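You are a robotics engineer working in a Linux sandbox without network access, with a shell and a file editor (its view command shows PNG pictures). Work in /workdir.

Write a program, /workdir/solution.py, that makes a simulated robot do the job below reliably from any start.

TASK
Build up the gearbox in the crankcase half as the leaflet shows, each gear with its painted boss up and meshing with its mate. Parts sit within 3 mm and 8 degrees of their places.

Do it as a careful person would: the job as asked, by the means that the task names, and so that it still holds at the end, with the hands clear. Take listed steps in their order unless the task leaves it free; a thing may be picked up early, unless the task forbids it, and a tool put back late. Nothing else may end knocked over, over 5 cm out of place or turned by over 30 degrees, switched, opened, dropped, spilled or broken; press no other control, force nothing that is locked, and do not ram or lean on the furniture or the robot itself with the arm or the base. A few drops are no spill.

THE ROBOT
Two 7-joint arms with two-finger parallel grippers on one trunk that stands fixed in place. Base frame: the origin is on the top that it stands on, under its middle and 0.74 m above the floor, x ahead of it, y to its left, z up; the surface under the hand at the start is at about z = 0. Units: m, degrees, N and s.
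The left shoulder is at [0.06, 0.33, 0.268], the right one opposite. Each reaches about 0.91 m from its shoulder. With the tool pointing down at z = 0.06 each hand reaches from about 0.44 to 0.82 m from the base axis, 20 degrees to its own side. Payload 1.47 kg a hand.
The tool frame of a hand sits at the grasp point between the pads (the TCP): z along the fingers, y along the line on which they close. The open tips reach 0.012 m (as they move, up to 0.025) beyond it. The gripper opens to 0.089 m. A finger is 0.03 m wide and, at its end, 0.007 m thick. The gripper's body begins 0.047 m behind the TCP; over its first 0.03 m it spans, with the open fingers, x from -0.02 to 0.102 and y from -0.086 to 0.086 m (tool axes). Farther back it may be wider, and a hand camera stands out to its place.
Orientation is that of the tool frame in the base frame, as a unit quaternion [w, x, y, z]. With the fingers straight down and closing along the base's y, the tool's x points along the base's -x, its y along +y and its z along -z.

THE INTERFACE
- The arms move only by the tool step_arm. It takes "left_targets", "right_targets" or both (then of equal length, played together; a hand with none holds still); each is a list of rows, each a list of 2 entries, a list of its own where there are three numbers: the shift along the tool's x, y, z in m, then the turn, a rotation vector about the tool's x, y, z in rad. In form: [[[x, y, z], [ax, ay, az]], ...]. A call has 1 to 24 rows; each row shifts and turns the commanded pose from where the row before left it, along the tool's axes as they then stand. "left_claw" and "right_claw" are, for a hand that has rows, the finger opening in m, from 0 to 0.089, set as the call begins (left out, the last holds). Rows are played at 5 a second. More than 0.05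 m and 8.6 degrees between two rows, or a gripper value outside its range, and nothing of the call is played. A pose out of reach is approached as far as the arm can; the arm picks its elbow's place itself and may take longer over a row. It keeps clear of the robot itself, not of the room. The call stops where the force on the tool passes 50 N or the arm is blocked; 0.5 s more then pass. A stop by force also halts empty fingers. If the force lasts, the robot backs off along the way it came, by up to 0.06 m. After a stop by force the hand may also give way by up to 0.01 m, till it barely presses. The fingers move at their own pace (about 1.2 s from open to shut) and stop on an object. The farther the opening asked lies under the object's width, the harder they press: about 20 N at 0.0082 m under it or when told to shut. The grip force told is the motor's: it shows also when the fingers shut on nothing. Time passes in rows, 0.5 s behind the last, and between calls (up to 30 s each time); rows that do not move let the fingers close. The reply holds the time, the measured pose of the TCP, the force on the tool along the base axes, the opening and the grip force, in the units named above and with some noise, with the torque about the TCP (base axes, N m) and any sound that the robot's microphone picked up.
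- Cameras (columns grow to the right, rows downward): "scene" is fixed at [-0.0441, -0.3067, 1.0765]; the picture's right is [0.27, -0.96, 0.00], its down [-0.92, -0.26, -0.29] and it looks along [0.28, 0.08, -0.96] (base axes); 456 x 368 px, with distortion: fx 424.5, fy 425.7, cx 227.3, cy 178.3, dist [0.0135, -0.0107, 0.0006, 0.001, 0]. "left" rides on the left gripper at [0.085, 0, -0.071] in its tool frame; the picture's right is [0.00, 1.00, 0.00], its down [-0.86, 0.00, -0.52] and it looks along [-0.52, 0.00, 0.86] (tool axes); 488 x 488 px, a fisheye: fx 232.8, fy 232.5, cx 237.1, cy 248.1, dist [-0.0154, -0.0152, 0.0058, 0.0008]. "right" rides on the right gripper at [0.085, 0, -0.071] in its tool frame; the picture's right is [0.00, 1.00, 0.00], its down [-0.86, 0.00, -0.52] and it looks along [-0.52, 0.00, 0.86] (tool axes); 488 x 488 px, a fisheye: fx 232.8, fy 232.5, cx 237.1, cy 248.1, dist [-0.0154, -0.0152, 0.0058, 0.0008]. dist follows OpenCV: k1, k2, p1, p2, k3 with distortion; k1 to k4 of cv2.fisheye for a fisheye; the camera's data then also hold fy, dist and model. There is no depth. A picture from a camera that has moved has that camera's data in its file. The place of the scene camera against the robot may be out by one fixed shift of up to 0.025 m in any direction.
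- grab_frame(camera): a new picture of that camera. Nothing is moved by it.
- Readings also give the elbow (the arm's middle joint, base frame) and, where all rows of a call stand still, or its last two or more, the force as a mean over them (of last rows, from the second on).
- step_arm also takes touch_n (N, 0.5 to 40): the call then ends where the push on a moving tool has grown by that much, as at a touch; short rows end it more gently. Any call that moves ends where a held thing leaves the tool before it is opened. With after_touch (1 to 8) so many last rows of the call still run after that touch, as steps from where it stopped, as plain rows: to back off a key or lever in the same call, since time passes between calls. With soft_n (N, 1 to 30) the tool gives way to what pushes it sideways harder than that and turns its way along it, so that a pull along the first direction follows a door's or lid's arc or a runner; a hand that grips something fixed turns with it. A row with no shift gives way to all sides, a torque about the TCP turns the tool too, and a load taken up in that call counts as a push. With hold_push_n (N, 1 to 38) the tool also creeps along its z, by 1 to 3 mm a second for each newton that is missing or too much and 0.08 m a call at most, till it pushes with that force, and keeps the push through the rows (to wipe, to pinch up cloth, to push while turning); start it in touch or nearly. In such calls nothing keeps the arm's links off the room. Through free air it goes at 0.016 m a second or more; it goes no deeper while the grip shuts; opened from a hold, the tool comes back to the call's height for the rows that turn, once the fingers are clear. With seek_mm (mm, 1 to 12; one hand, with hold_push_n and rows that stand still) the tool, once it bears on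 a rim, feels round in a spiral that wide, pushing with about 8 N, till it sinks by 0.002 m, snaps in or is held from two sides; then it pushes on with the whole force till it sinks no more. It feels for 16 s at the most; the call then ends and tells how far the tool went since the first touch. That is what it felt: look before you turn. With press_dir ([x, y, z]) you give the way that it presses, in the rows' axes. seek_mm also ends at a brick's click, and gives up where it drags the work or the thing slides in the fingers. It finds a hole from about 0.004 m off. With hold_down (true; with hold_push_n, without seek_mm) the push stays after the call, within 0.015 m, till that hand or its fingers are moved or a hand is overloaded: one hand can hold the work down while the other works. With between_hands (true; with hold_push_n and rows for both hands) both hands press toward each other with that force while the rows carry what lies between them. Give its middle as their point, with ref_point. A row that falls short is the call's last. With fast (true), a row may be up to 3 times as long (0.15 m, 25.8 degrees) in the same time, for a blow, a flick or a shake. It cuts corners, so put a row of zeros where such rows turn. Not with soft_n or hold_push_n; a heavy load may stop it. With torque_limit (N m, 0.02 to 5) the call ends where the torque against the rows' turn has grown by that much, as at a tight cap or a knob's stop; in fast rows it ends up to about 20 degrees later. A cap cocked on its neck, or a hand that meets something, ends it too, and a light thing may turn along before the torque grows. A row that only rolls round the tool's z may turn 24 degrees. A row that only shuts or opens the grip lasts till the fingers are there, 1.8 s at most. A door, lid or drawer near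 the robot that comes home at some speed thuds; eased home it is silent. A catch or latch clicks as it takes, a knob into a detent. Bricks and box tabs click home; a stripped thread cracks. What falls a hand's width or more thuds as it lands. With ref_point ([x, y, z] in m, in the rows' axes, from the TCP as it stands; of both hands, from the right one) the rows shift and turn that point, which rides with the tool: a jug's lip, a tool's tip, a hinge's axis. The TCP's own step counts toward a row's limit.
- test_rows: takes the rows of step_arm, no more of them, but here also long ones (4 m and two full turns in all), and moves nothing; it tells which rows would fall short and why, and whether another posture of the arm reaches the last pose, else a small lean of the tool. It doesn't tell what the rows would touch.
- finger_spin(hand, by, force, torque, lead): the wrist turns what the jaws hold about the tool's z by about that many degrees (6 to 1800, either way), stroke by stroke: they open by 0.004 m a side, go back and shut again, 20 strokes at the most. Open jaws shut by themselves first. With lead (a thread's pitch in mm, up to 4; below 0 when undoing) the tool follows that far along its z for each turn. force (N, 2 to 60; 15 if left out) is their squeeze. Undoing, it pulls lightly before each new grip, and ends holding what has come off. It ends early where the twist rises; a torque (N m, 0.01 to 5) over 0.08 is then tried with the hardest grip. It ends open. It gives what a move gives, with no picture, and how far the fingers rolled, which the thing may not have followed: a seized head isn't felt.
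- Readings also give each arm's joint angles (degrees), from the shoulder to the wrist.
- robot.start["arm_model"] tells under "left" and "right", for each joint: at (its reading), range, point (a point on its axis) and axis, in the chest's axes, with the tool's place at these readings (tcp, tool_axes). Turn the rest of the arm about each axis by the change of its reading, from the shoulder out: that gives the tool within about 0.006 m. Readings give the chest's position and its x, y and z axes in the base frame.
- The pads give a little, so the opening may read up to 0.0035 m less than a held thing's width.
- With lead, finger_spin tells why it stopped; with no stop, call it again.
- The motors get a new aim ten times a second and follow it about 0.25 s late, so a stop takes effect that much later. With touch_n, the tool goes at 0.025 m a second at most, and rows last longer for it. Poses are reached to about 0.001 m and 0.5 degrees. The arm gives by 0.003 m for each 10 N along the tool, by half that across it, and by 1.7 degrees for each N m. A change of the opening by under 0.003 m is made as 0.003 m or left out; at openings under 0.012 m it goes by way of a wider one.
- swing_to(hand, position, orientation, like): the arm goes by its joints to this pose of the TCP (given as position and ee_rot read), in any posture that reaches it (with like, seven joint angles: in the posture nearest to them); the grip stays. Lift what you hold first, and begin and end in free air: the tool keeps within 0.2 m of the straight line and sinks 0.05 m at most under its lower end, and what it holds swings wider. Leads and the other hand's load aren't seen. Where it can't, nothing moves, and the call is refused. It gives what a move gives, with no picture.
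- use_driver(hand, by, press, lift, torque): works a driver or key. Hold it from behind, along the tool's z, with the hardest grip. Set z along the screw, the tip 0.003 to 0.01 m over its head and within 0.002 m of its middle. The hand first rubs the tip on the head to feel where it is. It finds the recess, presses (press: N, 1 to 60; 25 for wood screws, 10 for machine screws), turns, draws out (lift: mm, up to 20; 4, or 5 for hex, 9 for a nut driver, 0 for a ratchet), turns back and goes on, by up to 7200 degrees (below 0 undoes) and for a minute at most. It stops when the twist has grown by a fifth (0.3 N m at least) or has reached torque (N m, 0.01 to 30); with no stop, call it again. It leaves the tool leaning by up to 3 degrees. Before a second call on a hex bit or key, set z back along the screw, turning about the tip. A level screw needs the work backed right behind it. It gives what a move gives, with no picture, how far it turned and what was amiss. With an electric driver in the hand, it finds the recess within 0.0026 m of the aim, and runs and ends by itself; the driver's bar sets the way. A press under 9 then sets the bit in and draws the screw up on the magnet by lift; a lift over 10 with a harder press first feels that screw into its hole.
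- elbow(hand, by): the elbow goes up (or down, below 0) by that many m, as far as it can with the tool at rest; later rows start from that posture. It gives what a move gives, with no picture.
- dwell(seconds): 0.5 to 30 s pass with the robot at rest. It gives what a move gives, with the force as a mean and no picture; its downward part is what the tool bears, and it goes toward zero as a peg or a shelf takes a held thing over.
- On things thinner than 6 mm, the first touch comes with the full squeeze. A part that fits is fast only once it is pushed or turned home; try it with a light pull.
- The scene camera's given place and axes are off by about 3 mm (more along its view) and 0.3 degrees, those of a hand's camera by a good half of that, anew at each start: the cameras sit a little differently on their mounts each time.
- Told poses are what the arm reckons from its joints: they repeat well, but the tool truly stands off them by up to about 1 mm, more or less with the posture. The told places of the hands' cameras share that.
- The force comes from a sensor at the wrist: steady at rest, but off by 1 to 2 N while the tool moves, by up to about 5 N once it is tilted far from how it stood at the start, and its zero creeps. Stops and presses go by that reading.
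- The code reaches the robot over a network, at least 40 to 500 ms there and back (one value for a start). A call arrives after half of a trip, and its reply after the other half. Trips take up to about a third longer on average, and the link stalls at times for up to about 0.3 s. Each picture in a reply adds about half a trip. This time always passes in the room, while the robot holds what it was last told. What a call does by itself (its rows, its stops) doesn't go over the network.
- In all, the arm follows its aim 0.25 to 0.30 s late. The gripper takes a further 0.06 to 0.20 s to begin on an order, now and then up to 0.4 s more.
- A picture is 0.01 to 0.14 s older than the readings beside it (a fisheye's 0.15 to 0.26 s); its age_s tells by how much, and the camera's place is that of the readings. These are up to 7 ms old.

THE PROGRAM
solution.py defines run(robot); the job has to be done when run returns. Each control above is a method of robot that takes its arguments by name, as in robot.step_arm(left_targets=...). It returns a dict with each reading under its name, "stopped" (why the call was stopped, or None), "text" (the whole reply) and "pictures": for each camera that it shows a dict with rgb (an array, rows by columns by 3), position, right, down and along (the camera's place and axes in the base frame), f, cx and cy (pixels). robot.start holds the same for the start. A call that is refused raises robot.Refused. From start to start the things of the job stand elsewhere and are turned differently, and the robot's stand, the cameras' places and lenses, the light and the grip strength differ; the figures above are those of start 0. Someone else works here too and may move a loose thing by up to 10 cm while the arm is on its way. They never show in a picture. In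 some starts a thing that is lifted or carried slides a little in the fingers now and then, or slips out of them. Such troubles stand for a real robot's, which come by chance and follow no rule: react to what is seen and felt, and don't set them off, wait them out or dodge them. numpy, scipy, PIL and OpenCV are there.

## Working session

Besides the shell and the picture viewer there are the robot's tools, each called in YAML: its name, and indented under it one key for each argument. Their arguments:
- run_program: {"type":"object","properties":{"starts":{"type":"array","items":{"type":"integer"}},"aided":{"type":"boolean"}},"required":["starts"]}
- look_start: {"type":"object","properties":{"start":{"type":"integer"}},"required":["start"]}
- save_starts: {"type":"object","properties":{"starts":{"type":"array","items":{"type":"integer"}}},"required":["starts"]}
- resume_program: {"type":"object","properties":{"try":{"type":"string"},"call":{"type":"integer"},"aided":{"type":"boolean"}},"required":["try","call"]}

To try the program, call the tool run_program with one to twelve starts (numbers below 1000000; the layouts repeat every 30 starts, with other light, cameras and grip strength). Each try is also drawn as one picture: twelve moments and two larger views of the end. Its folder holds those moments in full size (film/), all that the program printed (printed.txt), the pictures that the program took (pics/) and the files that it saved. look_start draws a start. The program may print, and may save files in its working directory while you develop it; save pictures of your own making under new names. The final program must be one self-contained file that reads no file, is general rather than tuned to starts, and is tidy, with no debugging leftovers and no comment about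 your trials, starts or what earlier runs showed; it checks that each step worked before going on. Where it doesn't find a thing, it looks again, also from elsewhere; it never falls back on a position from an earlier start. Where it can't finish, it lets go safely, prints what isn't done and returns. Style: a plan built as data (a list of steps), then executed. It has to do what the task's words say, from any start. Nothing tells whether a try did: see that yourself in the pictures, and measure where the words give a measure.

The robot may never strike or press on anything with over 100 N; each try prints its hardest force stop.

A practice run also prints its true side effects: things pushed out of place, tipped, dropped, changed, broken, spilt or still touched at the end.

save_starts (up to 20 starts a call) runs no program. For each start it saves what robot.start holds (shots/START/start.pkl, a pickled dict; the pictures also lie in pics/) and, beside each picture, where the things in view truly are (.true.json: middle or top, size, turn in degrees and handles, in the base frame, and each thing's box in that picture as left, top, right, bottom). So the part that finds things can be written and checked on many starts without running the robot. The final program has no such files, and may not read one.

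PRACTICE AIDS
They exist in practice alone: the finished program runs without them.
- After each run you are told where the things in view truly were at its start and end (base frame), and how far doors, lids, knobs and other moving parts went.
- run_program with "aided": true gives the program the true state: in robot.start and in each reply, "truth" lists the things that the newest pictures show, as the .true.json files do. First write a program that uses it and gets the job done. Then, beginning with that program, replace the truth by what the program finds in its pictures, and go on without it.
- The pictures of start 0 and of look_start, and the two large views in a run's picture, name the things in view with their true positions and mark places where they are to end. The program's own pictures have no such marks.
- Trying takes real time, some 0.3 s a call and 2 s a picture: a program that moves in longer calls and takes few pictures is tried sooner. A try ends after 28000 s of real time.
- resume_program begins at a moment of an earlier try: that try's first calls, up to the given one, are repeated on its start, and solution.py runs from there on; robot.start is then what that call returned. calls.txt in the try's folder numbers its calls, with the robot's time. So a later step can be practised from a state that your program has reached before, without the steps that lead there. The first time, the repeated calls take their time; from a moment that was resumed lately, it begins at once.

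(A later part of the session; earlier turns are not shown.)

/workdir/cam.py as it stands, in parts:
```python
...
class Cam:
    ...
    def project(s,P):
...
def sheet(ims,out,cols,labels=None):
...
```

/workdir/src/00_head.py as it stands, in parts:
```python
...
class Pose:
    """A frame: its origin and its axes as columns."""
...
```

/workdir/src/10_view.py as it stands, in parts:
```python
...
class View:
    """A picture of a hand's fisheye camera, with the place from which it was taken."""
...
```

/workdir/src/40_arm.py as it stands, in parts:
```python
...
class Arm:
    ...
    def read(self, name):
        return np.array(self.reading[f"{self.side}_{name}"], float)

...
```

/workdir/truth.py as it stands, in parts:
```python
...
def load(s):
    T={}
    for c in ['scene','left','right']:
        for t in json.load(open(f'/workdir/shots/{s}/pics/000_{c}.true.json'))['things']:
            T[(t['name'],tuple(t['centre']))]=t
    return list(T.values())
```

```bash
cd /workdir && ls && cat src/00_head.py src/10_view.py src/40_arm.py
```

```text
ba.py
ba1.py
cam.py
d3.py
dev_collect.py
devlib.py
mont.py
pics
runs
shots
solution.py
src
start0
truth.py
v
"""Builds up the gearbox in the crankcase half, step by step as the leaflet shows.

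Lengths are in mm and angles in degrees; places are in the robot's base frame unless said otherwise.
"""
import copy
import itertools
from dataclasses import dataclass, field

import cv2
import numpy as np
from scipy import ndimage
from scipy.spatial.transform import Rotation

EAST, NORTH, UP = np.eye(3)


class Setback(Exception):
    """A step went wrong in a way that another attempt may mend."""


# ---------------------------------------------------------------- geometry

def vec(*values):
    return np.array(values, float)


def norm(v):
    return np.linalg.norm(v, axis=-1)


def unit(v):
    return v / (norm(v)[..., None] + 1e-12)


def wrap(angle):
    return (angle + 180) % 360 - 180


def azimuth(v):
    return np.degrees(np.arctan2(v[1], v[0]))


def heading(angle):
    return vec(np.cos(np.radians(angle)), np.sin(np.radians(angle)), 0)


def between(a, b):
    return np.degrees(np.arccos(np.clip(a @ b, -1, 1)))


def turn(axis, angle=1.0):
    """The rotation about an axis by an angle, which the axis' length multiplies."""
    return Rotation.from_rotvec(np.radians(angle) * axis).as_matrix()


def turn_of(rotation):
    return Rotation.from_matrix(rotation).as_rotvec(degrees=True)


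def swing(a, b):
    """The least rotation that takes one direction into another."""
    across = np.cross(a, b)
    if norm(across) < 1e-9:
        across = np.cross(a, EAST if abs(a[0]) < 0.9 else NORTH)
    return turn(unit(across), between(a, b))


@dataclass(eq=False)
class Pose:
    """A frame: its origin and its axes as columns."""
    at: np.ndarray
    axes: np.ndarray = field(default_factory=lambda: np.eye(3))

    @property
    def axis(self):
        return self.axes[:, 2]

    def __call__(self, points):
        return points @ self.axes.T + self.at

    def __mul__(self, other):
        return Pose(self(other.at), self.axes @ other.axes)

    def local(self, points):
        return (points - self.at) @ self.axes

    def inverse(self):
        return Pose(-self.at @ self.axes, self.axes.T)

    def shifted(self, by):
        return Pose(self.at + by, self.axes)

    def turned(self, rotation, about):
        return Pose(about + rotation @ (self.at - about), rotation @ self.axes)

    def along(self, height):
        return self.at + height * self.axis


def upright_tool(at, camera_side):
    """The tool pointing down, with its camera standing out toward an azimuth."""
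    return Pose(np.asarray(at, float), turn(UP, camera_side) @ np.diag([1.0, -1.0, -1.0]))


def lean_and_side(axes):
    """Splits a tool's orientation into its lean (a rotation vector) and its camera's azimuth."""
    lean = swing(-UP, axes[:, 2])
    return turn_of(lean), azimuth(lean.T @ axes[:, 0])


# ---------------------------------------------------------------- cameras

CAMERA_IN_TOOL = vec(85, 0, -70.5)


class View:
    """A picture of a hand's fisheye camera, with the place from which it was taken."""

    def __init__(self, picture, tool, gap):
        self.rgb = np.asarray(picture["rgb"])[..., :3].astype(np.float32)
        self.smooth = cv2.GaussianBlur(self.rgb, (0, 0), 0.6)
        axes = np.array([picture["right"], picture["down"], picture["along"]], float).T
        self.told = Pose(1000 * np.array(picture["position"], float), Rotation.from_matrix(axes).as_matrix())
        self.pose = self.told
        self.focal = vec(picture["f"], picture["fy"])
        self.centre = vec(picture["cx"], picture["cy"])
        self.lens = [float(k) for k in picture["dist"]]
        self.tool = tool
        self.gap = gap

    def mounted(self, mount):
        """This view corrected by a mount: shift and turn in the camera's axes, then a shift in the base's."""
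        view = copy.copy(self)
        view.pose = (self.told * Pose(mount[:3], turn(mount[3:6]))).shifted(mount[6:])
        return view

    def stretch(self, angle):
        square = angle * angle
        k1, k2, k3, k4 = self.lens
        return 1 + square * (k1 + square * (k2 + square * (k3 + square * k4)))

    def project(self, points):
        local = self.pose.local(points)
        off_axis = np.hypot(local[..., 0], local[..., 1]) + 1e-9
        angle = np.minimum(np.arctan2(off_axis, local[..., 2]), 1.5)
        return self.centre + self.focal * local[..., :2] * (angle * self.stretch(angle) / off_axis)[..., None]

    def ray(self, pixels):
        flat = (pixels - self.centre) / self.focal
        angle = radius = norm(flat) + 1e-9
        for _ in range(6):
            angle = radius / self.stretch(angle)
        local = np.concatenate([flat * (np.sin(angle) / radius)[..., None], np.cos(angle)[..., None]], -1)
        return local @ self.pose.axes.T


# ---------------------------------------------------------------- arms

STILL = [[0, 0, 0], [0, 0, 0]]
WIDE_OPEN = 89.0


class Arm:
    """One arm with its gripper and its camera."""

    def __init__(self, robot, side):
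        self.robot = robot
        self.side = side
        self.sign = 1 if side == "left" else -1
        self.reading = robot.start
        self.shoulder = 1000 * (np.array(robot.start["chest position"]) + robot.start["arm_model"][side]["point"][0])
        self.mount = np.zeros(9)

    def read(self, name):
        return np.array(self.reading[f"{self.side}_{name}"], float)

    @property
    def tool(self):
        w, x, y, z = self.read("ee_rot")
        return Pose(1000 * self.read("position"), Rotation.from_quat([x, y, z, w]).as_matrix())

    @property
    def gap(self):
        return 1000 * float(self.read("finger_gap"))

    def bearing(self, tool):
        return azimuth(tool.at - self.shoulder)

    def twist(self, tool):
        """How far the camera stands from the side that faces away from the shoulder: about the last joint's angle."""
        return wrap(lean_and_side(tool.axes)[1] - self.bearing(tool))

    def path(self, start, goal, stride=40.0, twist=None):
        """Poses along a straight line, turning the way round that keeps the last joint in its range."""
        (lean, side), (goal_lean, _) = lean_and_side(start.axes), lean_and_side(goal.axes)
        twist = self.twist(start) if twist is None else twist
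        sweep = self.twist(goal) - twist + wrap(self.bearing(goal) - self.bearing(start))
        count = int(np.ceil(max(norm(goal.at - start.at) / stride, (abs(sweep) + norm(goal_lean - lean)) / 8, 1)))
        return [Pose(start.at + t * (goal.at - start.at),
                     turn(lean + t * (goal_lean - lean)) @ upright_tool(start.at, side + t * sweep).axes)
                for t in np.arange(1, count + 1) / count]

    def path_to(self, goal, stride=40.0):
        twist, joint = self.twist(self.tool), self.sign * self.read("joint angles")[6]
        return self.path(self.tool, goal, stride, twist + 360 * round((joint - twist) / 360))

    def rows(self, poses):
        steps = [a.inverse() * b for a, b in zip([self.tool] + poses, poses)]
        return [[(step.at / 1000).tolist(), np.radians(turn_of(step.axes)).tolist()] for step in steps]

    def play(self, rows, opening=None, **options):
        """Plays rows, and tells why they were stopped, if they were."""
        if opening is not None:
            options[f"{self.side}_claw"] = float(np.clip(opening, 0, WIDE_OPEN)) / 1000
        for first in range(0, len(rows), 24):
            self.reading = self.robot.step_arm(**{f"{self.side}_targets": rows[first:first + 24]}, **options)
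            if self.reading["stopped"]:
                return self.reading["stopped"]
        return None

    def move(self, goal, opening=None, stride=40.0, **options):
        return self.play(self.rows(self.path_to(goal, stride)), opening, **options)

    def look(self):
        self.play([STILL])
        picture = self.robot.grab_frame(camera=self.side)["pictures"][self.side]
        return View(picture, self.tool, self.gap).mounted(self.mount)
```

```bash
cd /workdir && cat cam.py ba.py ba1.py truth.py dev_collect.py
```

```text
import numpy as np, cv2, pickle, json
from PIL import Image
class Cam:
    def __init__(s,p):
        s.rgb=np.asarray(p['rgb']) if 'rgb' in p else None
        s.pos=np.array(p['position'],float)
        R=np.array([p['right'],p['down'],p['along']],float).T
        u,_,vt=np.linalg.svd(R); s.R=u@vt
        s.fx=p['f'];s.fy=p.get('fy',p['f']);s.cx=p['cx'];s.cy=p['cy']
        s.d=np.array(p['dist'],float);s.fish=p['model']=='fisheye'
    def project(s,P):
        P=np.asarray(P,float);q=(P-s.pos)@s.R
        x,y,z=q[...,0],q[...,1],q[...,2]
        if s.fish:
            r=np.hypot(x,y)+1e-12;t=np.arctan2(r,z);t2=t*t;d=s.d
            k=t*(1+t2*(d[0]+t2*(d[1]+t2*(d[2]+t2*d[3]))))/r
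            u,v=x*k,y*k
        else:
            a,b=x/z,y/z;r2=a*a+b*b;k1,k2,p1,p2,k3=s.d
            k=1+r2*(k1+r2*(k2+r2*k3))
            u=a*k+2*p1*a*b+p2*(r2+2*a*a);v=b*k+p1*(r2+2*b*b)+2*p2*a*b
        return np.stack([s.cx+s.fx*u,s.cy+s.fy*v],-1)
    def ray(s,uv):
        uv=np.asarray(uv,float);a=(uv[...,0]-s.cx)/s.fx;b=(uv[...,1]-s.cy)/s.fy
        if s.fish:
            r=np.hypot(a,b)+1e-12;t=r.copy();d=s.d
            for _ in range(8):
                t2=t*t;t=r/(1+t2*(d[0]+t2*(d[1]+t2*(d[2]+t2*d[3]))))
            q=np.stack([a/r*np.sin(t),b/r*np.sin(t),np.cos(t)],-1)
        else:
            k1,k2,p1,p2,k3=s.d;x,y=a.copy(),b.copy()
            for _ in range(8):
                r2=x*x+y*y;k=1+r2*(k1+r2*(k2+r2*k3))
                x=(a-2*p1*x*y-p2*(r2+2*x*x))/k;y=(b-p1*(r2+2*y*y)-2*p2*x*y)/k
            q=np.stack([x,y,np.ones_like(x)],-1);q/=np.linalg.norm(q,axis=-1,keepdims=True)
        return q@s.R.T
    def at_z(s,uv,z):
        r=s.ray(uv);return s.pos+r*((z-s.pos[2])/r[...,2])[...,None]
    def plane(s,o,ex,ey,w,h,interp=cv2.INTER_CUBIC):
        i,j=np.meshgrid(np.arange(w),np.arange(h))
        P=np.asarray(o)+i[...,None]*np.asarray(ex)+j[...,None]*np.asarray(ey)
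        uv=s.project(P).astype(np.float32)
        return cv2.remap(s.rgb,uv[...,0],uv[...,1],interp)
def tri(obs):
    A=np.zeros((3,3));b=np.zeros(3)
    for c,uv in obs:
        r=c.ray(np.array(uv,float));M=np.eye(3)-np.outer(r,r);A+=M;b+=M@c.pos
    return np.linalg.solve(A,b)
def start(s):
    d=pickle.load(open(f'/workdir/shots/{s}/start.pkl','rb'))
    return {k:Cam(v) for k,v in d['pictures'].items()}
def loadpic(path):
    p=json.load(open(path[:-4]+'.json'));p['rgb']=np.array(Image.open(path).convert('RGB'));return Cam(p)
def snaps(run):
    import glob
    out=[]
    for f in sorted(glob.glob(f'/workdir/runs/{run}/snap*.pkl')):
        d=pickle.load(open(f,'rb'));c=Cam(d['pic']);c.truth=d.get('truth');c.state=d.get('state');c.name=f.split('/')[-1][5:-4];out.append(c)
    return out
def sheet(ims,out,cols,labels=None):
    h=max(i.shape[0] for i in ims);w=max(i.shape[1] for i in ims);rows=(len(ims)+cols-1)//cols
    M=np.zeros((h*rows,w*cols,3),np.uint8)
    for k,i in enumerate(ims):
        if i.ndim==2:i=np.dstack([i]*3)
        i=np.ascontiguousarray(i).copy()
        if labels is not None: cv2.putText(i,str(labels[k]),(3,14),0,0.45,(255,255,0),1,cv2.LINE_AA)
        M[k//cols*h:k//cols*h+i.shape[0],k%cols*w:k%cols*w+i.shape[1]]=i
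    Image.fromarray(M).save('/workdir/v/'+out+'.png')
def topview(c,x0,x1,y0,y1,z,px):
    "picture up = +x, right = -y"
    return c.plane([x1,y1,z],[0,-px,0],[-px,0,0],int(round((y1-y0)/px)),int(round((x1-x0)/px)))
def grid(im,x0,x1,y0,y1,px,step=0.02):
    im=im.copy()
    for x in np.arange(np.ceil(x0/step)*step,x1,step):
        r=int(round((x1-x)/px));cv2.line(im,(0,r),(8,r),(0,255,0));cv2.putText(im,f'{x*1000:.0f}',(10,r+4),0,0.4,(0,255,0))
    for y in np.arange(np.ceil(y0/step)*step,y1,step):
        r=int(round((y1-y)/px));cv2.line(im,(r,0),(r,8),(0,255,0));cv2.putText(im,f'{y*1000:.0f}',(r-10,22),0,0.4,(0,255,0))
    return im
from cam import *
from scipy.spatial.transform import Rotation as Rot
from scipy.optimize import least_squares
import copy
np.set_printoptions(precision=2,suppress=True,linewidth=200)
def mounted(c,m):
    d=copy.copy(c);d.pos=c.pos+c.R@m[:3];d.R=c.R@Rot.from_rotvec(m[3:6]).as_matrix();return d
def visible(c,uv):
    ok=(np.hypot(uv[:,0]-c.cx,uv[:,1]-c.cy)<240)&(uv[:,0]>6)&(uv[:,0]<481)&(uv[:,1]>6)&(uv[:,1]<375)
    return ok
def search(c,P,T,k,pol=None):
    if not hasattr(c,'f32'): c.f32=cv2.GaussianBlur(c.rgb.astype(np.float32),(0,0),0.6)
    uv=c.project(P);t=c.project(P+1e-4*T)-uv;t/=np.linalg.norm(t,axis=1,keepdims=True)+1e-12
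    n=np.stack([t[:,1],-t[:,0]],1)
    s=np.arange(-k-.5,k+.51,.25)
    prof=0
    for a in (-1,0,1):
        q=(uv[:,None]+a*t[:,None]+s[None,:,None]*n[:,None]).astype(np.float32)
        prof=prof+cv2.remap(c.f32,q[...,0],q[...,1],cv2.INTER_CUBIC)/3
    g=prof[:,4:]-prof[:,:-4];s=s[2:-2]
    m=np.linalg.norm(g,axis=2)/1.73 if pol is None else np.where(pol[:,None]==0,np.linalg.norm(g,axis=2)/1.73,np.maximum(g.mean(2)*pol[:,None],0))
    peak=np.zeros_like(m,bool);peak[:,1:-1]=(m[:,1:-1]>=m[:,:-2])&(m[:,1:-1]>m[:,2:])
    i=np.argmax(m*peak*np.exp(-.5*(s/k)**2),1);r=np.arange(len(i));ok=peak[r,i];i=np.clip(i,1,len(s)-2)
    a,b,cc=m[r,i-1],m[r,i],m[r,i+1]
    off=s[i]+.25*np.clip(.5*(a-cc)/(a-2*b+cc-1e-9),-1,1)
    w=np.clip((b-2)/8,0,1)*ok*visible(c,uv)
    return uv+off[:,None]*n,n,w
def circle(x,y,z,r,a0=0,a1=360,n=None):
    n=n or int(max(12,r*2500*(a1-a0)/360*1.2))
    a=np.radians(a0+(a1-a0)*(np.arange(n)+.5)/n)
    return np.stack([x+r*np.cos(a),y+r*np.sin(a),z+0*a],1),np.stack([-np.sin(a),np.cos(a),0*a],1)
def line(p,q,n=8):
    p=np.array(p);q=np.array(q);s=(np.arange(n)+.5)/n
    return p+s[:,None]*(q-p),np.tile((q-p)/np.linalg.norm(q-p),(n,1))
def overlay(c,P,x0,x1,y0,y1,z,px):
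    im=topview(c,x0,x1,y0,y1,z,px).copy();Q=c.at_z(c.project(P),z)
    for q in Q: cv2.circle(im,(int(round((y1-q[1])/px)),int(round((x1-q[0])/px))),1,(255,0,0),-1)
    return im
from ba import *
C=snaps('008_start3')[:16]+snaps('006_start3')[:8]
# name: x,y,z,radii  (polarity: top face brighter)
F={'drum':[380.4,-22.5,55.5,14,6.5],'kick':[308.4,-104.5,55,14,7.5],'near':[245.6,-112.1,57.5,10.5,5.3],'far':[396.1,83.8,57.5,10.5,5.3],
 'main':[321,-4.3,52,17.8],'lay':[321,-46.3,52,17.8],'mainhole':[321,-4.3,44,7.8],'layhole':[321,-46.3,44,7.8],'crank':[316.7,72.7,44.5,35],
 'b1':[413,23,57.5,7,3],'b2':[415,-71,57.5,7,3],'b3':[357,-133,57.5,7,3],'b4':[262,-125.5,57.5,7,3],'b5':[235.5,-7.5,57.5,7,3],'b6':[256.5,105,57.5,7,3],'b7':[332.5,128.5,57.5,7,3],
 'slot':[264.8,-11,48.4,7.3,27.5,3,22.8],'twin':[321,-25.3,52,25.5,21]}
names=list(F);x0=np.concatenate([F[k] for k in names])/1000;idx=np.cumsum([0]+[len(F[k]) for k in names]);nf=len(x0)
def model(x):
    Ps=[];Ts=[];pol=[]
    def add(pt,s): Ps.append(pt[0]);Ts.append(pt[1]);pol.append(np.full(len(pt[0]),s))
    for j,k in enumerate(names):
        v=x[idx[j]:idx[j+1]];v0=x0[idx[j]:idx[j+1]]
        if k=='slot':
            for a,b,s in ((v[3],v[4],1),(v[5],v[6],-1)):
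                c=[[v[0]+a*i,v[1]+b*jj,v[2]] for i,jj in ((1,1),(-1,1),(-1,-1),(1,-1))]
                for m in range(4): add(line(c[m],c[(m+1)%4],14 if m%2 else 3),s)
        elif k=='twin':
            add(circle(v[0],v[1]+v[4],v[2],v[3],0,180,30),1);add(circle(v[0],v[1]-v[4],v[2],v[3],180,360,30),1)
            add(line([v[0]+v[3],v[1]-v[4],v[2]],[v[0]+v[3],v[1]+v[4],v[2]],14),1);add(line([v[0]-v[3],v[1]+v[4],v[2]],[v[0]-v[3],v[1]-v[4],v[2]],14),1)
        else:
            for m,r in enumerate(v[3:]):
                s=1 if (m==0 and k not in('main','lay','mainhole','layhole')) else -1
                n=int(max(12,v0[3+m]*3000))
                if s==1 and (k[0]=='b' or k in('near','far')):
                    a=np.degrees(np.arctan2(v0[1]+0.0,(v0[0]-.322)*2));add(circle(*v[:3],r,a-80,a+80,n//2),s)
                else: add(circle(*v[:3],r,n=n),s)
    return np.vstack(Ps),np.vstack(Ts),np.concatenate(pol)
x=np.concatenate([x0,np.zeros(12+3*len(C)+3)])
def cams(x):
    out=[]
    for i,c in enumerate(C):
        r='right' in c.name
        d=mounted(c,x[nf+6*r:nf+6*r+6]);d.pos=d.pos+x[nf+15+3*i:nf+18+3*i]+r*x[nf+12:nf+15];out.append(d)
    return out
for it,k in enumerate((5,4,3,2,2,1.5,1.5)):
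    P,T,pol=model(x);M=[search(c,P,T,k,pol*SG) for c in cams(x)] if (SG:=1) else 0
    def res(x):
        P,_,_=model(x)
        return np.concatenate([((c.project(P)-m[0])*m[1]).sum(1) for c,m in zip(cams(x),M)])
    W=np.concatenate([m[2] for m in M]);r=res(x)
    J=np.stack([(res(x+1e-5*e)-r)/1e-5 for e in np.eye(len(x))],1)
    sig=np.concatenate([np.full(nf,.01),np.tile([.002]*3+[.004]*3,2),[.002]*3,np.full(3*len(C),.0003)])
    xp=np.concatenate([x0,np.zeros(len(x)-nf)]);dx=np.zeros(len(x))
    for _ in range(4):
        w=W/(1+((r+J@dx)/(k/4))**2)
        dx=np.linalg.solve(J.T@(J*w[:,None])+np.diag(1/sig**2),-J.T@(w*r)-(x-xp)/sig**2)
    x+=dx;r=res(x);print(it,W.mean(),np.median(np.abs(r[W>.5])))
for j,k in enumerate(names): print(k,x[idx[j]:idx[j+1]]*1000)
print(x[nf:nf+15]*1000);print((x[nf+15:]*1000).reshape(-1,3).T)
P,_,_=model(x);cs=cams(x)
sheet([overlay(cs[i],P,.22,.43,-.15,.15,.055,.00033) for i in (1,6,10,15)],'a',2)
import json,glob,numpy as np
def load(s):
    T={}
    for c in ['scene','left','right']:
        for t in json.load(open(f'/workdir/shots/{s}/pics/000_{c}.true.json'))['things']:
            T[(t['name'],tuple(t['centre']))]=t
    return list(T.values())
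import pickle
def run(robot):
    arms={s:Arm(robot,s) for s in ('left','right')}
    T=robot.start['truth']
    T=T['things'] if isinstance(T,dict) else T
    st=[t for t in T if t['name']=='oil strainer'][0]['centre']
    case=vec(st[0]*1000+126,st[1]*1000+227,0)
    log=[]
    def snap(a,tag):
        a.play([STILL]);r=robot.grab_frame(camera=a.side)
        log.append(dict(tag=tag,side=a.side,pic=r['pictures'][a.side],tool=(a.tool.at,a.tool.axes),gap=a.gap,truth=r['truth']))
    def park(a):
        a.move(upright_tool(a.shoulder*[1,1,0]+[230,a.sign*200,330],a.sign*40))
    for a in arms.values():
        a.move(upright_tool(a.tool.at*[1,1,0]+[0,0,350],180-1e-3*a.sign)) if False else None
    park(arms['right'])
    VIEWS={'left':[(-20,-10,190,-100),(-20,-10,150,-10),(-20,-10,190,70),(-170,130,220,20),(-60,300,220,-100),(60,200,220,-90),(75,300,220,0),(20,320,220,90)],
           'right':[(-20,-30,190,100),(-20,-30,150,10),(-20,-30,190,-70),(-150,-150,220,0),(-50,-280,220,100),(60,-290,220,0),(0,-310,220,-90)]}
    for s in ('left','right'):
        a=arms[s]
        for i,(x,y,z,psi) in enumerate(VIEWS[s]):
            g=upright_tool(case+[x,y,z],psi)
            why=a.move(g)
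            if why or norm(a.tool.at-g.at)>5 or abs(a.read('joint angles')[6])>150: print(s,i,why,np.round(a.tool.at-g.at),a.read('joint angles'))
            snap(a,i)
        if s=='left':park(a)
    a=arms['right']
    if False:
        a.move(upright_tool(vec(st[0]*1000+60,st[1]*1000,200),0))
        for dx,dy,psi in ((0,0,0),(0,0,90),(-50,20,0),(-80,20,0),(-50,100,0)):
            r=robot.test_rows(right_targets=a.rows([upright_tool(vec(st[0]*1000+dx,st[1]*1000+dy,z),psi) for z in (200,150,100,60,40)]))
            print(dx,dy,psi,{k:v for k,v in r.items() if k not in('truth','pictures')})
    pickle.dump(dict(log=log,case=case),open('survey.pkl','wb'))
```

View /workdir/start0/pics/000_scene.png

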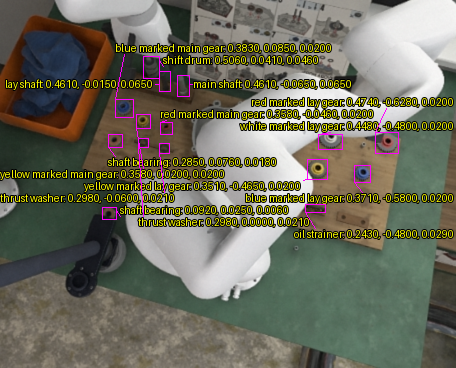

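```bash
cd /workdir && cat > dv.py <<'E'
"dev helpers on top of the production sources"
import glob,pickle,sys,json,time
import numpy as np
np.set_printoptions(precision=2,suppress=True,linewidth=200)
_src=''.join(open(f).read()+'\n' for f in sorted(glob.glob('/workdir/src/*.py')))
open('/tmp/_all.py','w').write(_src)
exec(compile(_src,'/tmp/_all.py','exec'))
from cam import sheet
import truth as _t
def survey_data(s):
    f=sorted(glob.glob(f'/workdir/runs/01[0-3]_start{s}/survey.pkl'))[-1]
    d=pickle.load(open(f,'rb'));V=[]
    for e in d['log']:
        v=View(e['pic'],Pose(*e['tool']),e['gap']);v.side=e['side'];v.tag=e['tag'];v.truth=e['truth'];V.append(v)
    return V,d['case']
def topview(v,x0,x1,y0,y1,z,px):
    X,Y=np.meshgrid(np.arange(x1,x0,-px),np.arange(y1,y0,-px),indexing='ij')
    uv=v.project(np.stack([X,Y,0*X+z],-1)).astype(np.float32)
    return np.clip(cv2.remap(v.rgb,uv[...,0],uv[...,1],cv2.INTER_CUBIC),0,255).astype(np.uint8)
E
python -c "
from dv import *
V,c=survey_data(7)
sheet([v.rgb.astype(np.uint8)[:400] for v in V[:8]],'a',4,[v.side+str(v.tag) for v in V[:8]])
sheet([v.rgb.astype(np.uint8)[:400] for v in V[8:]],'b',4,[v.side+str(v.tag) for v in V[8:]])
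T={}
for v in V:
    tt=v.truth['things'] if isinstance(v.truth,dict) else v.truth
    for t in tt: T[t['name'],tuple(t['centre'])]=t
for t in T.values(): print({k:v for k,v in t.items() if k!='box'})
"
```

```text
{'name': 'shaft bearing', 'centre': [0.203, 0.383, 0.018], 'size': [0.035, 0.035, 0.011], 'yaw': 157.0, 'tilt': 0, 'foot_top_z': [0.012, 0.023]}
{'name': 'shaft bearing', 'centre': [0.186, 0.141, 0.018], 'size': [0.035, 0.035, 0.011], 'yaw': -110.0, 'tilt': 0, 'foot_top_z': [0.012, 0.023]}
{'name': 'main shaft', 'centre': [0.365, 0.317, 0.064], 'size': [0.028, 0.027, 0.103], 'yaw': 81.0, 'tilt': 0, 'foot_top_z': [0.012, 0.115]}
{'name': 'lay shaft', 'centre': [0.411, 0.285, 0.065], 'size': [0.02, 0.02, 0.103], 'yaw': -90.0, 'tilt': 0, 'foot_top_z': [0.013, 0.116]}
{'name': 'white marked lay gear', 'centre': [0.416, -0.176, 0.02], 'size': [0.063, 0.062, 0.016], 'yaw': 11.0, 'tilt': 0, 'foot_top_z': [0.012, 0.028]}
{'name': 'red marked main gear', 'centre': [0.367, 0.222, 0.02], 'size': [0.033, 0.033, 0.016], 'yaw': 26.0, 'tilt': 0, 'foot_top_z': [0.012, 0.028]}
{'name': 'red marked lay gear', 'centre': [0.3, -0.312, 0.02], 'size': [0.057, 0.057, 0.016], 'yaw': -10.0, 'tilt': 0, 'foot_top_z': [0.012, 0.028]}
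{'name': 'yellow marked main gear', 'centre': [0.302, 0.291, 0.02], 'size': [0.038, 0.038, 0.016], 'yaw': -114.0, 'tilt': 0, 'foot_top_z': [0.012, 0.028]}
{'name': 'yellow marked lay gear', 'centre': [0.308, -0.18, 0.02], 'size': [0.052, 0.052, 0.016], 'yaw': -90.0, 'tilt': 0, 'foot_top_z': [0.012, 0.028]}
{'name': 'blue marked main gear', 'centre': [0.333, 0.385, 0.02], 'size': [0.049, 0.048, 0.016], 'yaw': -90.0, 'tilt': 0, 'foot_top_z': [0.012, 0.028]}
{'name': 'blue marked lay gear', 'centre': [0.287, -0.243, 0.02], 'size': [0.042, 0.041, 0.016], 'yaw': -92.0, 'tilt': 0, 'foot_top_z': [0.012, 0.028]}
{'name': 'thrust washer', 'centre': [0.248, 0.24, 0.021], 'size': [0.027, 0.027, 0.002], 'yaw': -90.0, 'tilt': 0, 'foot_top_z': [0.02, 0.022]}
{'name': 'thrust washer', 'centre': [0.248, 0.3, 0.021], 'size': [0.027, 0.027, 0.002], 'yaw': -90.0, 'tilt': 0, 'foot_top_z': [0.02, 0.022]}
{'name': 'shift drum', 'centre': [0.264, 0.369, 0.058], 'size': [0.034, 0.034, 0.092], 'yaw': 119.0, 'tilt': 0, 'foot_top_z': [0.012, 0.104]}
{'name': 'kick start spindle', 'centre': [0.311, 0.22, 0.026], 'size': [0.028, 0.028, 0.088], 'yaw': -89.0, 'tilt': 89, 'foot_top_z': [0.006, 0.046]}
{'name': 'oil strainer', 'centre': [0.193, -0.18, 0.029], 'size': [0.044, 0.005, 0.034], 'yaw': -90.0, 'tilt': 0, 'foot_top_z': [0.012, 0.046]}
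```

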